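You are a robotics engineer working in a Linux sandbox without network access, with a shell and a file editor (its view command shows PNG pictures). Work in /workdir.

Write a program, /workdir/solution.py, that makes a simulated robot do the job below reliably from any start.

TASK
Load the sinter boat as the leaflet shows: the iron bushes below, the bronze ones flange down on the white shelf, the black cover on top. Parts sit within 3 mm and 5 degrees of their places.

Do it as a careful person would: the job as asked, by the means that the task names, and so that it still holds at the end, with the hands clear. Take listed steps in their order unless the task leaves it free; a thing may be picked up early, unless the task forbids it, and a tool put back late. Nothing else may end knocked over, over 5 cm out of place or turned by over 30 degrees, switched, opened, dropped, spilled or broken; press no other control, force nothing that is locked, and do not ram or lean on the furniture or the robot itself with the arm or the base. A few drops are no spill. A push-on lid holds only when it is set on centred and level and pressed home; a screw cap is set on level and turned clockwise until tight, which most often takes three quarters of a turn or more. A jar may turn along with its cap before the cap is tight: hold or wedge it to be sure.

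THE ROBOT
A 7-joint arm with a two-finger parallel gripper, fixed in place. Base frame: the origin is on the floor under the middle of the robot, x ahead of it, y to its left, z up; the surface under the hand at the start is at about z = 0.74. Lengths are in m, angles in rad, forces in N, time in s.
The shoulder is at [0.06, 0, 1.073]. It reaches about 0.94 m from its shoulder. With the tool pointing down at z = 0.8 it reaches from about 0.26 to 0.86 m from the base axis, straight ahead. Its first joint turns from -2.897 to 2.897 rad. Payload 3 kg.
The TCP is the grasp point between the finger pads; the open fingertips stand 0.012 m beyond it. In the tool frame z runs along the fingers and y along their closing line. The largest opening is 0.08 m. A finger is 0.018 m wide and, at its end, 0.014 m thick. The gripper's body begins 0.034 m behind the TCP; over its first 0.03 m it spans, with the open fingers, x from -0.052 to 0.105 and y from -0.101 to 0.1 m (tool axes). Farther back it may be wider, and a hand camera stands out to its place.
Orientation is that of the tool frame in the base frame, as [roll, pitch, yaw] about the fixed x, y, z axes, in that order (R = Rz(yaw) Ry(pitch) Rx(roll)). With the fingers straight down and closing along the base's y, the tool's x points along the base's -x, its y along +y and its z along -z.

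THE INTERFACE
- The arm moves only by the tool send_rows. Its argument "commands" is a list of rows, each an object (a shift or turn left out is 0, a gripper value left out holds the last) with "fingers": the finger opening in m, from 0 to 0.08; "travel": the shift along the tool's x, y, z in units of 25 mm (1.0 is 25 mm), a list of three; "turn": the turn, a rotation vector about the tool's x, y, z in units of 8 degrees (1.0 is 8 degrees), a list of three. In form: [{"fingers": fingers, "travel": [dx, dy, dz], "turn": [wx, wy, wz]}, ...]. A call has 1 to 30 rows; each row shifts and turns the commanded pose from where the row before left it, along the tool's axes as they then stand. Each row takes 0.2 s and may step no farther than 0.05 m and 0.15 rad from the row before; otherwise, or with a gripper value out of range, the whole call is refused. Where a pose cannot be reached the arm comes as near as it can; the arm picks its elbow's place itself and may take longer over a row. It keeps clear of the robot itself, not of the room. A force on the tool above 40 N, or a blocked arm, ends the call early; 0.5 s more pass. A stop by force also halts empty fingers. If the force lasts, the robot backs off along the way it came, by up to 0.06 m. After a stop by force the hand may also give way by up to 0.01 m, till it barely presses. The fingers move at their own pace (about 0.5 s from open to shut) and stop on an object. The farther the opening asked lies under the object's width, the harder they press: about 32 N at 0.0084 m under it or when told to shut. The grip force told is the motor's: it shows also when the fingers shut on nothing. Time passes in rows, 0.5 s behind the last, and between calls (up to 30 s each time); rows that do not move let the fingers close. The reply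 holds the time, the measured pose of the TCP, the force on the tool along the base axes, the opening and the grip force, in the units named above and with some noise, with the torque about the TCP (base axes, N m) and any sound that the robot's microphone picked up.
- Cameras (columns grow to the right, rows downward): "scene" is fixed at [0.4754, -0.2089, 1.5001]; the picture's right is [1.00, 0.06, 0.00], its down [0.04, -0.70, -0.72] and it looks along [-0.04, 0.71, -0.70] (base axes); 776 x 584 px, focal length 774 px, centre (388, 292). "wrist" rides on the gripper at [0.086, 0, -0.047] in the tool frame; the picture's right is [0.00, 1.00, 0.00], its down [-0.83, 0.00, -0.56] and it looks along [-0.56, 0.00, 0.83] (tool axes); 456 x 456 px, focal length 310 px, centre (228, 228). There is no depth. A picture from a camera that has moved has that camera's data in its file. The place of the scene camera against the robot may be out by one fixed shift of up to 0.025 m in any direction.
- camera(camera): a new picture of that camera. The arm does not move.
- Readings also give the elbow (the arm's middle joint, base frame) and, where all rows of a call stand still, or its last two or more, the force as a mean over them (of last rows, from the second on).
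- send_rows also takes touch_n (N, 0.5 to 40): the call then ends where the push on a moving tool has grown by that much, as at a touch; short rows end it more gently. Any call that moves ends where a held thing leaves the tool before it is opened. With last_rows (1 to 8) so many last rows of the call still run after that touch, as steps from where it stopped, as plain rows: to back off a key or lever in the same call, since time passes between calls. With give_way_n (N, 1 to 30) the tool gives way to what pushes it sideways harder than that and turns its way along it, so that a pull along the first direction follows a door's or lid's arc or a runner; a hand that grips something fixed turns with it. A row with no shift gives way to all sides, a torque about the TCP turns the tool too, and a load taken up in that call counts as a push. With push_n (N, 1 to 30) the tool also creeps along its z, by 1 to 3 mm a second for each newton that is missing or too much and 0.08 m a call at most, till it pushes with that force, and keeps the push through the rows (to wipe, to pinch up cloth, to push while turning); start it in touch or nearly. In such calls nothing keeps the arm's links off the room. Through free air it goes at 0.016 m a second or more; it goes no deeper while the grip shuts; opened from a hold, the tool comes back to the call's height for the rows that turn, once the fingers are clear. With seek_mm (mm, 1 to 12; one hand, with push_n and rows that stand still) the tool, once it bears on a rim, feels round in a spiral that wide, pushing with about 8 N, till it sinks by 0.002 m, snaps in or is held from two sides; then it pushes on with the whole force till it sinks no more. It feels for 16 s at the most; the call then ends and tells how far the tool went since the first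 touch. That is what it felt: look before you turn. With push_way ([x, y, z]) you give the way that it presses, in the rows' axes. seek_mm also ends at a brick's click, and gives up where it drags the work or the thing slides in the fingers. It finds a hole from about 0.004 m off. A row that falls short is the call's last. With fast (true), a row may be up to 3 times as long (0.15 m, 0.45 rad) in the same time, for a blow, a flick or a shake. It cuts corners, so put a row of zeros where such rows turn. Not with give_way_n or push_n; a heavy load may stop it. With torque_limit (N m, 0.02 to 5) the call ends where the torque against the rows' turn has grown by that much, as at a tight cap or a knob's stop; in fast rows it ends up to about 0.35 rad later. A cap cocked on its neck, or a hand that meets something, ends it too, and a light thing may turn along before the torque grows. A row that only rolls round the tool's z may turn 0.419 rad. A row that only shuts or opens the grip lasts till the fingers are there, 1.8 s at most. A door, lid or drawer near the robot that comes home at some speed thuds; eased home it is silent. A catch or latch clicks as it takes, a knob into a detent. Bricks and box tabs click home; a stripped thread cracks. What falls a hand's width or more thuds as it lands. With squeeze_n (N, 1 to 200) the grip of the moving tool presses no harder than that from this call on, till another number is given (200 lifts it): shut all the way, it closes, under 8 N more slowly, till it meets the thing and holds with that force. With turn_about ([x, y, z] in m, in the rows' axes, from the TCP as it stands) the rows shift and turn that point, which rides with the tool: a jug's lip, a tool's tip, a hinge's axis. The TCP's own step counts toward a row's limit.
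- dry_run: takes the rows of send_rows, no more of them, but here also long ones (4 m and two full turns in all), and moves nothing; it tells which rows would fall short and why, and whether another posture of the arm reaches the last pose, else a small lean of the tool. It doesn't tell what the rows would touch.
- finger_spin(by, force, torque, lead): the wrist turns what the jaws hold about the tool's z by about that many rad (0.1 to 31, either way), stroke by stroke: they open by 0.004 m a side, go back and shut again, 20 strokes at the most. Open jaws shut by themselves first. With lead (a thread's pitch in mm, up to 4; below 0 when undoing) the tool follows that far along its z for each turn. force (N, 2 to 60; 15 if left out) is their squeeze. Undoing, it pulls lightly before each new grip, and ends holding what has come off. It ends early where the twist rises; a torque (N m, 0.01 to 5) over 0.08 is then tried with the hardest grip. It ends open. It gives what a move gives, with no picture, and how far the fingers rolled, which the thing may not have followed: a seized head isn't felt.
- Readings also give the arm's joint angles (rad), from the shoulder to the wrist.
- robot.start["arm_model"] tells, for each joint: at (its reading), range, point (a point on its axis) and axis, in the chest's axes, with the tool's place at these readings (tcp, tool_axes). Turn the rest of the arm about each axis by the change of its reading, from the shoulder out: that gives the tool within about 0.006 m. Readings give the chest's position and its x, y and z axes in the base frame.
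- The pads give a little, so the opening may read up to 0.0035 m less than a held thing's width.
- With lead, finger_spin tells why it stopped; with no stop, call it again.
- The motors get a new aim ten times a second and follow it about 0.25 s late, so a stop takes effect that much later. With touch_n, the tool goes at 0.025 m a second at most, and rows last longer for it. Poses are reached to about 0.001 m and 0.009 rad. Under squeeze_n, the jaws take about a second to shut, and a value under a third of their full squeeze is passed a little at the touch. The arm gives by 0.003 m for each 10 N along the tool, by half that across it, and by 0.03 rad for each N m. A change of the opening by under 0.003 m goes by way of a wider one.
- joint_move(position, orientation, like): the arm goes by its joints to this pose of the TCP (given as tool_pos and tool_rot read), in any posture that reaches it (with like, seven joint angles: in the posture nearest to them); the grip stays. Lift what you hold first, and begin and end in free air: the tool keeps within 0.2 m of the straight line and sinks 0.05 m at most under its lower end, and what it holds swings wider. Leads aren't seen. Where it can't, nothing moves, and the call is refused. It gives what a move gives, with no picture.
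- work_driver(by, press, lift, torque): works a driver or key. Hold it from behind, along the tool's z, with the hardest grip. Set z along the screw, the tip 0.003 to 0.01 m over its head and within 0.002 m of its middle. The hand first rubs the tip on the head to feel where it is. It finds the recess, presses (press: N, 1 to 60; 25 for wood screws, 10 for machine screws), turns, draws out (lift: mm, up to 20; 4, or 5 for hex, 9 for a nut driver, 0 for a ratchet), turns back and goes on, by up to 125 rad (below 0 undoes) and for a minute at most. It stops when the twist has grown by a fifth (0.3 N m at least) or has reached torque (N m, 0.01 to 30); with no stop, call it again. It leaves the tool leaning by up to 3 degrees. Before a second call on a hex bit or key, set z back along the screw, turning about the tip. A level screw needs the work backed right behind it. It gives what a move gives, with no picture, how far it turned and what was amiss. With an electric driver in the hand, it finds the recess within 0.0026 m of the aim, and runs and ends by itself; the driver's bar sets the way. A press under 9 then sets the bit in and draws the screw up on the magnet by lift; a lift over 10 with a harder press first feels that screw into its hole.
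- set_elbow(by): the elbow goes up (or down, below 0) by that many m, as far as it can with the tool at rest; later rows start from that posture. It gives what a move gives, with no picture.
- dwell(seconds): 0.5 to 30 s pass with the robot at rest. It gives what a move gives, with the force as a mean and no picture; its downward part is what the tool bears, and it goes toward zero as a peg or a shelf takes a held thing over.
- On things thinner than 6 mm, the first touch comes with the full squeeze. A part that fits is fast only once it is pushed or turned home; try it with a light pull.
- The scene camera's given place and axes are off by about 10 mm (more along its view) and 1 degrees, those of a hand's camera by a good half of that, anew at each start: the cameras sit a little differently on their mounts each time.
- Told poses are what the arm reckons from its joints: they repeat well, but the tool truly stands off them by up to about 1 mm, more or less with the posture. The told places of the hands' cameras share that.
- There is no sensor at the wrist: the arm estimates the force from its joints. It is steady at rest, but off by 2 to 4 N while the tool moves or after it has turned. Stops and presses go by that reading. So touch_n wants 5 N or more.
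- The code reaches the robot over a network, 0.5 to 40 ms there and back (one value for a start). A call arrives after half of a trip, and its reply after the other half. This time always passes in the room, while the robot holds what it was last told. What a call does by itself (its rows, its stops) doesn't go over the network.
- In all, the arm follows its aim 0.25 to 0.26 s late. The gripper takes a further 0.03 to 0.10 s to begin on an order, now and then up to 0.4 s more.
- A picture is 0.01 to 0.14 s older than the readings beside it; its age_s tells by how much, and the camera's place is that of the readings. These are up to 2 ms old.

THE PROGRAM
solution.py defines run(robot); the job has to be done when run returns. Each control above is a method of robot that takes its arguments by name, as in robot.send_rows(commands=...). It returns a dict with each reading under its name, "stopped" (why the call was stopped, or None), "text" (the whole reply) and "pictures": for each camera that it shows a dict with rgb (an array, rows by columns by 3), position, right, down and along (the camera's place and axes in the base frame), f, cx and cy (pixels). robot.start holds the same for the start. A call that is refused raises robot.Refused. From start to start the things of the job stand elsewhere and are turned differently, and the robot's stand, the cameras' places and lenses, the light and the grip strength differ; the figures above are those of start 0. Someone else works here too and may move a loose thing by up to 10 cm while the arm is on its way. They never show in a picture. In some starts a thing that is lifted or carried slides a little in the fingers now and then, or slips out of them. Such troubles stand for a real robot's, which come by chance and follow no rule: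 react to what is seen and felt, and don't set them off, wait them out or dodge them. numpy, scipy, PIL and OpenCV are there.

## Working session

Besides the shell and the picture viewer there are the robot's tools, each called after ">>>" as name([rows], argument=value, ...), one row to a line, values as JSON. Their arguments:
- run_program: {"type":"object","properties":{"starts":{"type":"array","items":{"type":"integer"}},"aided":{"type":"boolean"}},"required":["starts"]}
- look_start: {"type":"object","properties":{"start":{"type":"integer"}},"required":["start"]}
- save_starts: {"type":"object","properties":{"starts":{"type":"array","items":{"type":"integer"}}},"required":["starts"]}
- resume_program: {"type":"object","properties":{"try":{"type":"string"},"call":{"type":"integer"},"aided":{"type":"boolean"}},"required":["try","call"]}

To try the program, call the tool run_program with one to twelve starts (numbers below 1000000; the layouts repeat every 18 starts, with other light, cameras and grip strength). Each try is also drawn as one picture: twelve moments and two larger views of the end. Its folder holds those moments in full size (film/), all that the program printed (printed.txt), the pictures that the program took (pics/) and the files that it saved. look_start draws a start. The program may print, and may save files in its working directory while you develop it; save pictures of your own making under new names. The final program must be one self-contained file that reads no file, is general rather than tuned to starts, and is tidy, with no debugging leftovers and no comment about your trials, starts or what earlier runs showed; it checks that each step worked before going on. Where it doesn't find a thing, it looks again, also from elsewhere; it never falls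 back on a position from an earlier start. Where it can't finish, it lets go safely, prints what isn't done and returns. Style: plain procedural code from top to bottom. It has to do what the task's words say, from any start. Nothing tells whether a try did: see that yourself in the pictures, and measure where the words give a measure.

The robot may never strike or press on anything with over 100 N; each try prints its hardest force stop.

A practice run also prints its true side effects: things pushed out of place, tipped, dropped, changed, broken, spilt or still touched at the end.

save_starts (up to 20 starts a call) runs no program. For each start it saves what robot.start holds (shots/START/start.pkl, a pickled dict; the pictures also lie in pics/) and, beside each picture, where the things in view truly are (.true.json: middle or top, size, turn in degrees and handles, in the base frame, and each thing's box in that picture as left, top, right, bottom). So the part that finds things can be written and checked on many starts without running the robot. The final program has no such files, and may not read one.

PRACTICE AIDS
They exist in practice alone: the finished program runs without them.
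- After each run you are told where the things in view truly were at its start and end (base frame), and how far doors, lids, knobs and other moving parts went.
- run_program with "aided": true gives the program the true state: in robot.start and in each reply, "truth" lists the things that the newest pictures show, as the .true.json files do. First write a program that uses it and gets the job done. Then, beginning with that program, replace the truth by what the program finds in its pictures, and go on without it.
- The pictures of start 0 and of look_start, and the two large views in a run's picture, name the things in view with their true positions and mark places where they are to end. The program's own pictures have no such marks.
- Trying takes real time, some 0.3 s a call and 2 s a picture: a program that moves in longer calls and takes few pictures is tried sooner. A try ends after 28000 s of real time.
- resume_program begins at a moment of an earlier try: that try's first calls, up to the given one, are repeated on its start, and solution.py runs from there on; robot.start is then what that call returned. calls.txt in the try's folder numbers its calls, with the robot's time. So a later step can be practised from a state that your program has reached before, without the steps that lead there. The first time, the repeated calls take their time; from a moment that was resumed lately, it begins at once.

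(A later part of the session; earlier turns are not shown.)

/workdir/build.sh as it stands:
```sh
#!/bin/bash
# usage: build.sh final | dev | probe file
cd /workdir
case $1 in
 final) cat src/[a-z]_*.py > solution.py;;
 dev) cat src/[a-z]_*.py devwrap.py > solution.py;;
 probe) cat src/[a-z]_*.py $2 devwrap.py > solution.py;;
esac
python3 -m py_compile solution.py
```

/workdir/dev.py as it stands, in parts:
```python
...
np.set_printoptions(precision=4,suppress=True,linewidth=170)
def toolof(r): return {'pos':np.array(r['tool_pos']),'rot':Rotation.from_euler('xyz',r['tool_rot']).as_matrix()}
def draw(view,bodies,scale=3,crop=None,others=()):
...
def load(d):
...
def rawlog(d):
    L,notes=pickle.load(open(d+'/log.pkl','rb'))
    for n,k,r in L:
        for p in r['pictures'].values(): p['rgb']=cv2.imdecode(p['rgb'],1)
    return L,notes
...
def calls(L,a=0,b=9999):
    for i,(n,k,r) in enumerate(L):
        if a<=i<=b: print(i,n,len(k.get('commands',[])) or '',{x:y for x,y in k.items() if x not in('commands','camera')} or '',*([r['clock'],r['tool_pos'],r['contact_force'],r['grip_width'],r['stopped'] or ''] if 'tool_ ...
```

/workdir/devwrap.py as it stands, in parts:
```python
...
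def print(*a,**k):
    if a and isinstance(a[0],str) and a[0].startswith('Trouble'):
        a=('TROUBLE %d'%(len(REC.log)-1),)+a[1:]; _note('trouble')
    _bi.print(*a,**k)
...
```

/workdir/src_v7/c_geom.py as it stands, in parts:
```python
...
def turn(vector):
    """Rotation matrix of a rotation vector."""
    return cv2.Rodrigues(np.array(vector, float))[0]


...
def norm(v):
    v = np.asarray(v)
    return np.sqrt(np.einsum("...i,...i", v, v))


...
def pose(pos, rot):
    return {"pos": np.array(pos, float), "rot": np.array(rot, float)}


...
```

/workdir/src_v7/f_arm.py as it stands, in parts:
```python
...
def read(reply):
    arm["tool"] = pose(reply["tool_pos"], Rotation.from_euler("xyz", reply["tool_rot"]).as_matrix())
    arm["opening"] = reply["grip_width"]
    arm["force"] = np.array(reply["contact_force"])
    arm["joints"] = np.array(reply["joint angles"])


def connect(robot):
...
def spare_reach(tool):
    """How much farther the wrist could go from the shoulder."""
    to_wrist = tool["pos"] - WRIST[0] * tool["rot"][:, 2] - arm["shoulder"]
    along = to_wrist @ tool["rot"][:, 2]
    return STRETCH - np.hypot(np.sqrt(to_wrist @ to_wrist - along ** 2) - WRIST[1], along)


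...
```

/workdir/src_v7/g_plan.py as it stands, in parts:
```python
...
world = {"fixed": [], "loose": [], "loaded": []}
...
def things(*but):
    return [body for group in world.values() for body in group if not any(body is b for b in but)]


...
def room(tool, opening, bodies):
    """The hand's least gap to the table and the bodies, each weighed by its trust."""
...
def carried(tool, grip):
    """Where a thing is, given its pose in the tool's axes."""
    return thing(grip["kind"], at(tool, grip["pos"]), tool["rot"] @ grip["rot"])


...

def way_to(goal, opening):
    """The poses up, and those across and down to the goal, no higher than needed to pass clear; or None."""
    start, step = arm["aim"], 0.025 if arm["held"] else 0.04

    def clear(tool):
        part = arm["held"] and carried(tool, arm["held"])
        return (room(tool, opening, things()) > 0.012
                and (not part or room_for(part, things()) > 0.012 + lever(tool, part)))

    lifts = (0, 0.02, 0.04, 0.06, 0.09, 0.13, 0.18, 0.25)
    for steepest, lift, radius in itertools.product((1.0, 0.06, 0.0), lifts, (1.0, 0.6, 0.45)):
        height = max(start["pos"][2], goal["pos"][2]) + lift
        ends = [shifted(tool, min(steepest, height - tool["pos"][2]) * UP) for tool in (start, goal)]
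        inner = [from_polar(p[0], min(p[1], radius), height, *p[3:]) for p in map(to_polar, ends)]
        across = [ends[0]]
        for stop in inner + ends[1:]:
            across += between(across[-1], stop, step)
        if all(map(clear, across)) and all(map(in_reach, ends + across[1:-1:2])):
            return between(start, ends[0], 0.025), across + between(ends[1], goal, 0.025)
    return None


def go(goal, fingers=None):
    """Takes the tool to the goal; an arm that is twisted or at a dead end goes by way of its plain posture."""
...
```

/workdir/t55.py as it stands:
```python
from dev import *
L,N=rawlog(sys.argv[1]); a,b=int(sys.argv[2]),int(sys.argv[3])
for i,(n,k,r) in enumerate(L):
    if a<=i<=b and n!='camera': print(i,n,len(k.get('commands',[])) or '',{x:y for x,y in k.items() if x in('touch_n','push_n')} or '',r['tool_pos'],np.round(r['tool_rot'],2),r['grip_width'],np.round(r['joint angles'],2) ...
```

```bash
cd /workdir && cut -c1-170 runs/047_start4003/out.txt | grep -v "seen\|seat"; python3 t55.py runs/047_start4003 163 206
```

```text
   closer #42 bronze [0.832, 0.1, 0.749] 0.57>0.84
   closer #46 bronze [0.765, 0.301, 0.749] 0.59>0.82
#46 t106 found le0.86 sh0.79 co0.89 tr0.83 re0.78 pr0.83 pr0.82 pr0.75 pr0.72 br0.75 br0.84 br0.82 ir0.70 ir0.67 ir0.61 mount [-0.2 -2.1 -0.6]
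#53 t143 iron (0.451 0.098 0.740) lean 0 s0.71 | cost 0.0 spin 1.6 tilt 0 open 39/23.0
#70 t177 iron (0.742 -0.020 0.740) lean 0 s0.79 | cost 0.1 spin 0.8 tilt 0 open 39/23.0
#88 t214 iron (0.765 0.031 0.751) lean 89 s0.76 | cost 3.3 spin -0.2 tilt 64 open 39/22.7
#105 t254 prop (0.727 -0.197 0.740) lean 0 s0.77 | cost 0.0 spin 1.6 tilt 0 open 37/21.1
#120 t282 prop (0.713 -0.083 0.740) lean 0 s0.79 | cost 0.0 spin 1.8 tilt 0 open 37/21.1
#144 t378 shelf (0.545 -0.432 0.750) lean 22 s0.80 | cost 5.1 spin 0.3 tilt 0 open 70/52.7 DETOUR
#161 t418 shelf (0.474 -0.557 0.740) lean 0 s0.74 | cost 0.5 spin 0.0 tilt 0 open 69/53.7
   grip [-0.834 -0.001  0.213] 0.1
   untwisted #174 [-0.195 -0.175 -0.002  2.14   0.     1.178 -1.772]
TROUBLE 175 a move stopped: fell short
TROUBLE 178 a move stopped: fell short
   untwisted #183 [ 0.421 -0.176  0.009  2.14   0.002  1.178 -1.531]
TROUBLE 184 a move stopped: fell short
   untwisted #189 [ 0.436 -0.178 -0.014  2.142  0.     1.175 -1.511]
TROUBLE 190 a move stopped: fell short
   untwisted #195 [ 0.412 -0.178  0.009  2.143  0.     1.175 -1.496]
TROUBLE 196 a move stopped: fell short
   missing []
#211 t510 bronze (0.765 0.301 0.740) lean 0 s0.81 | cost 0.2 spin 1.6 tilt 0 open 35/18.6
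#227 t542 bronze (0.612 0.267 0.746) lean 0 s0.84 | cost 0.2 spin 1.6 tilt 0 open 35/19.2
#242 t574 bronze (0.831 0.100 0.740) lean 0 s0.74 | cost 0.4 spin -0.5 tilt 0 open 35/19.2
#258 t605 prop (0.420 -0.253 0.740) lean 0 s0.78 | cost 0.0 spin 1.6 tilt 0 open 37/21.1
#276 t647 prop (0.680 -0.586 0.740) lean 0 s0.75 | cost 1.2 spin 3.1 tilt 24 open 37/21.1
#297 t685 cover (0.715 -0.411 0.753) lean 0 s0.87 | cost 0.3 spin 1.9 tilt 0 open 69/53.5
   grip [ 0.289  0.007 -0.108] 0.3
clock 706 real 536 cpu 148 calls 309
164 send_rows 2  [0.6015, -0.1349, 0.8426] [-3.14 -0.   -1.57] 0.0537 [-1.24  0.72  1.    2.13 -0.9   0.8  -1.23] 
165 send_rows 2  [0.6015, -0.1352, 0.839] [-3.14 -0.   -1.57] 0.0537 [-1.25  0.74  1.01  2.13 -0.92  0.8  -1.22] 
166 send_rows 11 {'touch_n': 7.0} [0.6015, -0.1356, 0.8175] [-3.14  0.   -1.57] 0.0537 [-1.21  0.77  0.96  2.11 -0.96  0.77 -1.2 ] stopped in row 11: the force on the tool
167 send_rows 2  [0.6016, -0.1356, 0.8176] [-3.14 -0.   -1.57] 0.0637 [-1.21  0.77  0.96  2.11 -0.96  0.77 -1.2 ] 
168 send_rows 3  [0.6015, -0.1351, 0.8727] [-3.14 -0.   -1.57] 0.0637 [-1.3   0.67  1.08  2.14 -0.83  0.83 -1.27] 
170 send_rows 12  [0.6011, -0.1098, 0.9901] [-3.14 -0.2  -1.57] 0.0797 [-1.43  0.4   1.35  2.14 -0.71  1.01 -1.25] 
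172 send_rows 5  [0.6012, -0.1087, 1.0897] [-3.14 -0.2  -1.57] 0.0797 [-1.69  0.34  1.66  2.03 -0.57  1.2  -1.37] 
173 send_rows 2  [0.5504, -0.0984, 1.1198] [ 3.14 -0.   -1.57] 0.0797 [-1.97  0.56  1.97  2.11 -0.53  1.31 -1.36] 
174 joint_move   [0.5504, -0.0982, 1.1199] [ 3.14  0.   -1.57] 0.0797 [-0.2  -0.18 -0.    2.14  0.    1.18 -1.77] 
175 send_rows 27  [0.7502, 0.3167, 1.1195] [-3.14 -0.19 -1.18] 0.0797 [ 0.44  0.98  0.17  0.44 -0.33  1.75 -1.48] 
176 send_rows 2  [0.7505, 0.3161, 1.1198] [-3.14 -0.19 -1.18] 0.0797 [ 0.44  0.98  0.17  0.44 -0.33  1.75 -1.48] 
177 send_rows 3  [0.7498, 0.3155, 1.1228] [-3.14 -0.19 -1.18] 0.0797 [ 0.44  0.97  0.17  0.44 -0.33  1.75 -1.48] 
178 send_rows 10  [0.7497, 0.3146, 1.1226] [-3.14 -0.2  -1.18] 0.0797 [ 0.45  0.93  0.1   0.51 -0.28  1.72 -1.48] 
179 send_rows 2  [0.7496, 0.315, 1.1226] [-3.14 -0.2  -1.18] 0.0797 [ 0.45  0.93  0.1   0.51 -0.28  1.72 -1.48] 
180 send_rows 3  [0.7489, 0.3141, 1.1258] [-3.14 -0.2  -1.18] 0.0797 [ 0.46  0.94  0.09  0.49 -0.28  1.74 -1.49] 
181 send_rows 5  [0.748, 0.3148, 1.1284] [-3.14 -0.2  -1.18] 0.0797 [ 0.46  0.94  0.09  0.47 -0.27  1.74 -1.49] 
182 send_rows 7  [0.5146, 0.2074, 1.1201] [ 3.14  0.   -1.18] 0.0797 [ 0.21 -0.18  0.2   2.14  0.04  1.18 -1.56] 
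183 joint_move   [0.5145, 0.2083, 1.1201] [ 3.14  0.   -1.18] 0.0797 [ 0.42 -0.18  0.01  2.14  0.    1.18 -1.53] 
184 send_rows 16  [0.7522, 0.3102, 1.1196] [-3.14 -0.2  -1.21] 0.0797 [ 0.48  0.97  0.    0.44 -0.2   1.74 -1.49] 
185 send_rows 2  [0.7521, 0.3102, 1.1204] [-3.14 -0.2  -1.21] 0.0797 [ 0.48  0.97  0.    0.45 -0.2   1.74 -1.49] 
186 send_rows 3  [0.7505, 0.31, 1.1241] [-3.14 -0.2  -1.21] 0.0797 [ 0.48  0.96 -0.    0.46 -0.2   1.74 -1.48] 
187 send_rows 5  [0.7501, 0.3096, 1.127] [-3.14 -0.2  -1.21] 0.0797 [ 0.48  0.95 -0.    0.46 -0.2   1.74 -1.49] 
188 send_rows 7  [0.5159, 0.2041, 1.1204] [-3.14  0.   -1.21] 0.0797 [ 0.52 -0.18 -0.09  2.14 -0.01  1.17 -1.5 ] 
189 joint_move   [0.5164, 0.2044, 1.1203] [-3.14  0.   -1.21] 0.0797 [ 0.44 -0.18 -0.01  2.14  0.    1.18 -1.51] 
190 send_rows 16  [0.751, 0.3104, 1.1188] [ 3.14 -0.2  -1.23] 0.0797 [ 0.48  0.92 -0.01  0.55 -0.18  1.7  -1.46] 
191 send_rows 2  [0.7508, 0.3104, 1.1192] [ 3.14 -0.2  -1.23] 0.0797 [ 0.48  0.92 -0.01  0.55 -0.18  1.7  -1.46] 
192 send_rows 3  [0.7504, 0.3096, 1.1227] [ 3.14 -0.2  -1.23] 0.0797 [ 0.49  0.94 -0.05  0.49 -0.16  1.73 -1.48] 
193 send_rows 5  [0.7492, 0.3104, 1.1246] [ 3.14 -0.2  -1.23] 0.0797 [ 0.49  0.94 -0.05  0.49 -0.16  1.74 -1.47] 
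194 send_rows 7  [0.5156, 0.2041, 1.1205] [-3.14  0.   -1.23] 0.0797 [ 0.33 -0.18  0.08  2.15  0.02  1.17 -1.51] 
195 joint_move   [0.516, 0.2048, 1.1203] [-3.14 -0.   -1.22] 0.0797 [ 0.41 -0.18  0.01  2.14  0.    1.18 -1.5 ] 
196 send_rows 16  [0.7503, 0.3097, 1.1187] [ 3.14 -0.19 -1.25] 0.0797 [ 0.48  0.95 -0.02  0.49 -0.17  1.74 -1.45] 
197 send_rows 2  [0.75, 0.3097, 1.119] [ 3.14 -0.19 -1.25] 0.0797 [ 0.48  0.95 -0.02  0.49 -0.17  1.74 -1.45] 
198 send_rows 3  [0.7494, 0.3088, 1.123] [-3.14 -0.19 -1.24] 0.0797 [ 0.49  0.93 -0.06  0.51 -0.14  1.73 -1.46] 
199 send_rows 16  [0.7608, 0.3145, 0.9906] [-3.14 -0.2  -1.26] 0.0797 [ 0.55  0.86 -0.14  0.98 -0.1   1.34 -1.4 ] 
201 send_rows 12  [0.7897, 0.2167, 0.9741] [-3.14  0.25 -1.28] 0.0797 [ 0.24  0.81 -0.01  1.11  0.27  1.24 -1.72] 
203 send_rows 13  [0.7324, 0.2198, 0.974] [-3.14  0.25 -1.96] 0.0797 [ 0.38  0.51 -0.12  1.66  0.34  0.85 -1.11] 
205 send_rows 19  [0.7516, 0.3325, 0.8811] [ 3.14 -0.2  -1.17] 0.0797 [ 0.55  0.95 -0.1   1.11 -0.13  1.11 -1.42] 
```

```bash
cd /workdir && cat > t62.py <<'E'
from dev import *
L,N=rawlog('runs/047_start4003')
class R: start=L[0][2]
connect(R)
for i in (175,176,177,178,180,181,184,187,190,196,199,205):
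    n,k,r=L[i]; t=toolof(r)
    # commanded poses
    p=toolof(L[i-1][2]) if 'tool_pos' in L[i-1][2] else toolof(L[i-2][2]); sp=[]
    for row in k['commands']:
        p=pose(at(p,0.025*np.array(row['travel'])),p['rot']@turn(np.radians(8)*np.array(row['turn']))); sp.append((spare_reach(p),p['pos'][2]))
    print(i,'reached spare %.4f'%spare_reach(t),'j4',r['joint angles'][3],'min cmd spare %.4f'%min(sp)[0],r['text'][:230].replace('\n',' | '))
print(arm['limits'])
E
python3 t62.py
```

```text
175 reached spare 0.0001 j4 0.438 min cmd spare -0.0080 clock: 448.2 | tool_pos: [0.7502, 0.3167, 1.1195] | tool_rot: [-3.141, -0.188, -1.183] | contact_force: [1.4, 0.5, 0.7] | torque: [0.0, 0.02, -0.03] | grip_width: 0.0797 | grasp_force: 0.0 | joint angles: [0.438, 0.977, 0.169, 0.438, -0.333, 1.
176 reached spare -0.0000 j4 0.44 min cmd spare 0.0001 clock: 449.2 | tool_pos: [0.7505, 0.3161, 1.1198] | tool_rot: [-3.141, -0.188, -1.183] | contact_force: [1.2, 0.8, 0.8] | mean force: [1.24, 0.69, 0.79] | torque: [0.07, 0.0, -0.06] | grip_width: 0.0797 | grasp_force: 0.1 | joint angles: [0.438, 
177 reached spare 0.0000 j4 0.443 min cmd spare -0.0210 clock: 449.9 | tool_pos: [0.7498, 0.3155, 1.1228] | tool_rot: [-3.14, -0.188, -1.183] | contact_force: [1.8, 1.0, -0.1] | torque: [0.12, 0.0, -0.16] | grip_width: 0.0797 | grasp_force: 0.0 | joint angles: [0.438, 0.97, 0.168, 0.443, -0.332, 1.7
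178 reached spare 0.0002 j4 0.506 min cmd spare -0.0097 clock: 451.4 | tool_pos: [0.7497, 0.3146, 1.1226] | tool_rot: [-3.141, -0.199, -1.185] | contact_force: [1.5, -0.3, 0.6] | torque: [-0.05, 0.04, 0.09] | grip_width: 0.0797 | grasp_force: 0.1 | joint angles: [0.454, 0.934, 0.098, 0.506, -0.279, 
180 reached spare -0.0000 j4 0.487 min cmd spare -0.0211 clock: 453.0 | tool_pos: [0.7489, 0.3141, 1.1258] | tool_rot: [-3.141, -0.197, -1.184] | contact_force: [1.2, -0.1, 0.7] | torque: [0.09, -0.05, 0.01] | grip_width: 0.0797 | grasp_force: 0.0 | joint angles: [0.456, 0.941, 0.094, 0.487, -0.276, 
181 reached spare -0.0003 j4 0.473 min cmd spare -0.0413 clock: 454.2 | tool_pos: [0.748, 0.3148, 1.1284] | tool_rot: [-3.14, -0.197, -1.185] | contact_force: [1.2, -0.4, 0.1] | torque: [0.03, -0.01, -0.09] | grip_width: 0.0797 | grasp_force: 0.1 | joint angles: [0.459, 0.944, 0.091, 0.473, -0.274, 1
184 reached spare -0.0000 j4 0.445 min cmd spare -0.0088 clock: 460.9 | tool_pos: [0.7522, 0.3102, 1.1196] | tool_rot: [-3.141, -0.197, -1.21] | contact_force: [1.2, -0.4, 0.3] | torque: [0.15, 0.07, 0.13] | grip_width: 0.0797 | grasp_force: 0.1 | joint angles: [0.478, 0.97, 0.0, 0.445, -0.199, 1.745
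187 reached spare 0.0001 j4 0.464 min cmd spare -0.0412 clock: 463.7 | tool_pos: [0.7501, 0.3096, 1.127] | tool_rot: [-3.138, -0.197, -1.209] | contact_force: [1.5, 0.4, 1.7] | torque: [-0.11, 0.1, 0.15] | grip_width: 0.0797 | grasp_force: 0.0 | joint angles: [0.48, 0.949, -0.005, 0.464, -0.195, 1.7
190 reached spare 0.0004 j4 0.545 min cmd spare -0.0100 clock: 470.2 | tool_pos: [0.751, 0.3104, 1.1188] | tool_rot: [3.142, -0.195, -1.227] | contact_force: [1.0, -0.8, -0.3] | torque: [0.07, -0.13, -0.04] | grip_width: 0.0797 | grasp_force: 0.0 | joint angles: [0.483, 0.916, -0.014, 0.545, -0.185,
196 reached spare -0.0002 j4 0.487 min cmd spare -0.0110 clock: 479.4 | tool_pos: [0.7503, 0.3097, 1.1187] | tool_rot: [3.138, -0.187, -1.245] | contact_force: [1.4, 0.6, 0.3] | torque: [0.0, -0.1, -0.06] | grip_width: 0.0797 | grasp_force: 0.0 | joint angles: [0.482, 0.948, -0.024, 0.487, -0.166, 1.
199 reached spare 0.0230 j4 0.977 min cmd spare 0.0002 clock: 485.4 | tool_pos: [0.7608, 0.3145, 0.9906] | tool_rot: [-3.138, -0.199, -1.264] | contact_force: [1.6, 0.9, 1.1] | torque: [0.01, 0.19, 0.11] | grip_width: 0.0797 | grasp_force: 0.2 | joint angles: [0.545, 0.862, -0.136, 0.977, -0.098, 1
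205 reached spare 0.0361 j4 1.107 min cmd spare 0.0284 clock: 497.7 | tool_pos: [0.7516, 0.3325, 0.8811] | tool_rot: [3.14, -0.201, -1.171] | contact_force: [1.9, 0.2, 0.5] | torque: [0.12, -0.15, -0.11] | grip_width: 0.0797 | grasp_force: 0.1 | joint angles: [0.552, 0.948, -0.098, 1.107, -0.133, 1
[[-2.8623  2.8623]
 [-1.7279  1.7279]
 [-2.8623  2.8623]
 [ 0.1047  3.0369]
 [-2.8623  2.8623]
 [-0.576   3.1241]
 [-3.6477  2.0769]]
```

```bash
cd /workdir && cat > t63.py <<'E'
# all calls in logs: smallest commanded spare reach versus whether the call fell short
exec(open('dev.py').read())
rows=[]
for d in sys.argv[1:]:
    try: L,N=pickle.load(open(d+'/log.pkl','rb'))
    except Exception: continue
    class R: start=L[0][2]
    R.start['pictures']={c:dict(p,rgb=cv2.imdecode(p['rgb'],1)) for c,p in R.start['pictures'].items()}
    connect(R); last=toolof(L[0][2])
    for i,(n,k,r) in enumerate(L):
        if n=='send_rows':
            p=last; sp=[]
            for row in k['commands']:
                p=pose(at(p,0.025*np.array(row['travel'])),p['rot']@turn(np.radians(8)*np.array(row['turn']))); sp.append((spare_reach(p),p['pos'][2]))
            miss=norm(p['pos']-r['tool_pos'])
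            if min(sp)[0]<0.012 or (miss>0.008 and not r['stopped']): rows.append((min(sp)[0],min(sp)[1],miss,d[5:],i,len(sp),'touch' if 'touch_n' in k else '',r['joint angles'][3],r['joint angles'][2],(r['stopped'] or '')[:20],'SHORT' if 'short' in r['text'] else ''))
        if 'tool_pos' in r: last=toolof(r)
for r in sorted(rows): print('spare %.4f z %.3f miss %.4f %s #%d n%d %s j4 %.2f j3 %.2f %s %s'%r)
E
python3 t63.py runs/038_* runs/04[3457]_* | awk '$6>0.004 || NR%6==0' | head -90
```

```text
spare -0.0413 z 1.226 miss 0.0974 047_start4003 #181 n5  j4 0.47 j3 0.09  SHORT
spare -0.0413 z 1.223 miss 0.0981 047_start4003 #193 n5  j4 0.49 j3 -0.05  SHORT
spare -0.0412 z 1.224 miss 0.0971 047_start4003 #187 n5  j4 0.46 j3 -0.01  SHORT
spare -0.0213 z 1.176 miss 0.0519 047_start4003 #186 n3  j4 0.46 j3 -0.00  SHORT
spare -0.0211 z 1.178 miss 0.0518 047_start4003 #180 n3  j4 0.49 j3 0.09  SHORT
spare -0.0210 z 1.175 miss 0.0522 047_start4003 #177 n3  j4 0.44 j3 0.17  SHORT
spare -0.0209 z 1.174 miss 0.0512 047_start4003 #198 n3  j4 0.51 j3 -0.06  SHORT
spare -0.0205 z 1.174 miss 0.0518 047_start4003 #192 n3  j4 0.49 j3 -0.05  SHORT
spare -0.0195 z 1.147 miss 0.0512 038_start3013 #308 n3  j4 0.47 j3 0.05  SHORT
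spare -0.0192 z 1.144 miss 0.0522 038_start3013 #306 n3  j4 0.47 j3 0.06  SHORT
spare -0.0185 z 1.140 miss 0.0511 038_start3013 #304 n3  j4 0.46 j3 0.06  SHORT
spare -0.0185 z 1.135 miss 0.0497 038_start3013 #302 n3  j4 0.44 j3 0.06  SHORT
spare -0.0179 z 1.130 miss 0.0504 038_start3013 #300 n3  j4 0.46 j3 0.06  SHORT
spare -0.0178 z 1.122 miss 0.0513 038_start3013 #296 n3  j4 0.47 j3 0.06  SHORT
spare -0.0178 z 1.126 miss 0.0515 038_start3013 #298 n3  j4 0.43 j3 0.06  SHORT
spare -0.0172 z 1.118 miss 0.0511 038_start3013 #294 n3  j4 0.46 j3 0.06  SHORT
spare -0.0165 z 1.109 miss 0.0463 038_start3013 #292 n3  j4 0.46 j3 0.06  SHORT
spare -0.0129 z 1.055 miss 0.1675 038_start3013 #290 n9  j4 0.49 j3 0.06  SHORT
spare -0.0110 z 1.120 miss 0.1285 047_start4003 #196 n16  j4 0.49 j3 -0.02  SHORT
spare -0.0100 z 1.120 miss 0.1285 047_start4003 #190 n16  j4 0.55 j3 -0.01  SHORT
spare -0.0097 z 1.123 miss 0.1323 047_start4003 #178 n10  j4 0.51 j3 0.10  SHORT
spare -0.0088 z 1.120 miss 0.1292 047_start4003 #184 n16  j4 0.45 j3 0.00  SHORT
spare -0.0080 z 1.120 miss 0.2379 047_start4003 #175 n27  j4 0.44 j3 0.17  SHORT
spare -0.0006 z 1.071 miss 0.0004 038_start3013 #297 n2  j4 0.47 j3 0.06  
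spare -0.0003 z 1.080 miss 0.0001 038_start3013 #301 n2  j4 0.46 j3 0.06  
spare 0.0001 z 1.119 miss 0.0007 047_start4003 #176 n2  j4 0.44 j3 0.17  
spare 0.0016 z 1.054 miss 0.0009 038_start3013 #287 n14  j4 0.94 j3 -0.04  
spare 0.0043 z 0.768 miss 0.0001 045_start3079 #80 n2  j4 0.67 j3 0.36  
spare 0.0051 z 0.761 miss 0.0006 038_start3047 #251 n2  j4 0.69 j3 0.40  
spare 0.0053 z 0.762 miss 0.0003 045_start3080 #283 n2  j4 0.71 j3 0.33  
spare 0.0056 z 0.753 miss 0.0005 038_start3042 #126 n22 touch j4 0.72 j3 0.28  
spare 0.0061 z 0.781 miss 0.0001 043_start3057 #245 n2  j4 0.74 j3 0.13  
spare 0.0068 z 0.753 miss 0.0017 045_start3078 #126 n2  j4 0.72 j3 0.34  
spare 0.0079 z 0.786 miss 0.0015 044_start3065 #232 n26  j4 2.06 j3 0.04  
spare 0.0084 z 0.988 miss 0.0010 038_start3024 #139 n19  j4 0.89 j3 0.44  
spare 0.0090 z 0.785 miss 0.0012 038_start3044 #235 n30  j4 2.08 j3 0.07  
spare 0.0094 z 0.761 miss 0.0000 038_start3013 #322 n2  j4 0.80 j3 0.00  
spare 0.0098 z 0.786 miss 0.0010 043_start3055 #180 n30  j4 2.00 j3 -0.82  
spare 0.0104 z 0.762 miss 0.0017 045_start3077 #271 n22 touch j4 0.81 j3 0.12  
spare 0.0108 z 0.942 miss 0.0007 045_start3075 #268 n25  j4 0.89 j3 0.14  
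spare 0.0110 z 0.887 miss 0.0006 044_start3061 #178 n22  j4 1.05 j3 0.67  
spare 0.0112 z 0.784 miss 0.0008 038_start3044 #182 n22  j4 1.74 j3 0.33  
spare 0.0114 z 0.940 miss 0.0005 044_start3062 #220 n16  j4 0.81 j3 0.43  
spare 0.0116 z 0.817 miss 0.0007 044_start3068 #238 n14  j4 0.82 j3 -0.69  
spare 0.0117 z 0.990 miss 0.0008 044_start3069 #254 n13  j4 0.87 j3 -0.09  
spare 0.0120 z 0.817 miss 0.0006 043_start3050 #240 n7  j4 0.83 j3 -0.69  
```

```bash
cd /workdir && python3 - <<'E'
def sub(f,a,b):
    s=open(f).read(); assert s.count(a)==1,(f,a,s.count(a)); open(f,'w').write(s.replace(a,b))
sub('src/g_plan.py','''    start, step = arm["aim"], 0.025 if arm["held"] else 0.04

    def clear(tool):
        part = arm["held"] and carried(tool, arm["held"])
        return (room(tool, opening, things()) > 0.012
''','''    start, step = arm["aim"], 0.025 if arm["held"] else 0.04
    reserve = min(0.008, spare_reach(start), spare_reach(goal)) - 0.001

    def clear(tool):
        part = arm["held"] and carried(tool, arm["held"])
        return (spare_reach(tool) > reserve and room(tool, opening, things()) > 0.012
''')
E
sed -n 60,90p dev.py
cat > t64.py <<'E'
from dev import *
old={}
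s=open('src_v7/g_plan.py').read(); s=s[s.index('def way_to'):s.index('def go(')].replace('def way_to','def way_old')
import dev; exec(s,dev.__dict__); way_old=dev.way_old
d=sys.argv[1]
L,N=rawlog(d)
class R: start=L[0][2]
connect(R); last=toolof(L[0][2]); n0=n1=tot=0; worst=[1,1]; longer=0
first=[i for i,t,_ in N if t=='found'][0]
for i,(n,k,r) in enumerate(L):
    if n=='send_rows' and i>first and len(k['commands'])>6 and len(k)==1:
        p=last
        for row in k['commands']: p=pose(at(p,0.025*np.array(row['travel'])),p['rot']@turn(np.radians(8)*np.array(row['turn'])))
        if len(k['commands'])<30 and spare_reach(p)>0:
            w=[x for x in N if x[0]<i][-1][2]
            for g in world: world[g]=w[0][g]
            arm['held']=None; arm['aim']=last
            a,b=way_old(p,0.06),way_to(p,0.06); tot+=1; n0+=bool(a); n1+=bool(b)
            for j,x in enumerate((a,b)):
                if x: worst[j]=min(worst[j],min(map(spare_reach,x[0]+x[1])))
            if a and b and len(a[1])!=len(b[1]): longer+=1
    if 'tool_pos' in r: last=toolof(r)
print(d,tot,n0,n1,'changed',longer,np.round(worst,4))
E
./par.sh t64.py runs/047_start4003 runs/038_start3013 runs/038_start304[1-7] runs/043_start305[0-7] runs/045_start307[5-9]
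```

```text
    """view of camera call i"""
    class R: start=L[0][2]
    if 'robot' not in arm: connect(R)
    for n,k,r in L[:i+1]:
        if 'tool_pos' in r: read(r)
    class Q:
        def camera(s,camera): return L[i][2]
    arm['robot']=Q(); v=snap(); v['call']=i; return v
def restore(notes,i):
    """the world as last noted at or before call i"""
    for c,tag,(w,m,t,h) in notes:
        if c<=i:
            world.update(w); mount.update(m); arm['held']=h
            if t: table.update(t)
def cams(L,a=0,b=9999): return [i for i,(n,k,r) in enumerate(L) if n=='camera' and a<=i<=b]
def calls(L,a=0,b=9999):
    for i,(n,k,r) in enumerate(L):
        if a<=i<=b: print(i,n,len(k.get('commands',[])) or '',{x:y for x,y in k.items() if x not in('commands','camera')} or '',*([r['clock'],r['tool_pos'],r['contact_force'],r['grip_width'],r['stopped'] or ''] if 'tool_pos' in r else []))
runs/038_start3013 101 101 101 changed 1 [0.0001 0.0001]
runs/047_start4003 74 72 72 changed 5 [-0.011  0.   ]
runs/038_start3041 57 57 57 changed 0 [0.0102 0.0102]
runs/038_start3042 54 54 54 changed 0 [0.0069 0.0089]
runs/038_start3043 57 57 57 changed 0 [0.0109 0.0109]
runs/038_start3044 64 64 64 changed 0 [0.0112 0.0112]
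runs/038_start3045 72 72 72 changed 0 [0.0167 0.0167]
runs/038_start3046 68 68 68 changed 0 [0.0287 0.0287]
runs/038_start3047 63 63 63 changed 0 [0.0083 0.0083]
runs/043_start3050 58 58 58 changed 0 [0.0089 0.0089]
runs/043_start3051 57 57 57 changed 0 [0.0205 0.0205]
runs/043_start3052 65 65 65 changed 0 [0.0161 0.0161]
runs/043_start3053 67 67 67 changed 0 [0.0283 0.0283]
runs/043_start3054 56 56 56 changed 0 [0.0213 0.0213]
runs/043_start3055 57 57 57 changed 0 [0.0172 0.0172]
runs/043_start3056 56 56 56 changed 0 [0.016 0.016]
runs/043_start3057 71 71 71 changed 0 [0.0133 0.0133]
runs/045_start3075 92 92 92 changed 0 [0.0108 0.0108]
runs/045_start3076 105 105 105 changed 0 [0.0142 0.0142]
runs/045_start3077 71 71 71 changed 0 [0.0124 0.0124]
runs/045_start3078 80 80 80 changed 0 [0.0069 0.0081]
runs/045_start3079 71 71 71 changed 0 [0.0133 0.0133]
```

```bash
cd /workdir && ./build.sh dev
```

```text
(no output)
```

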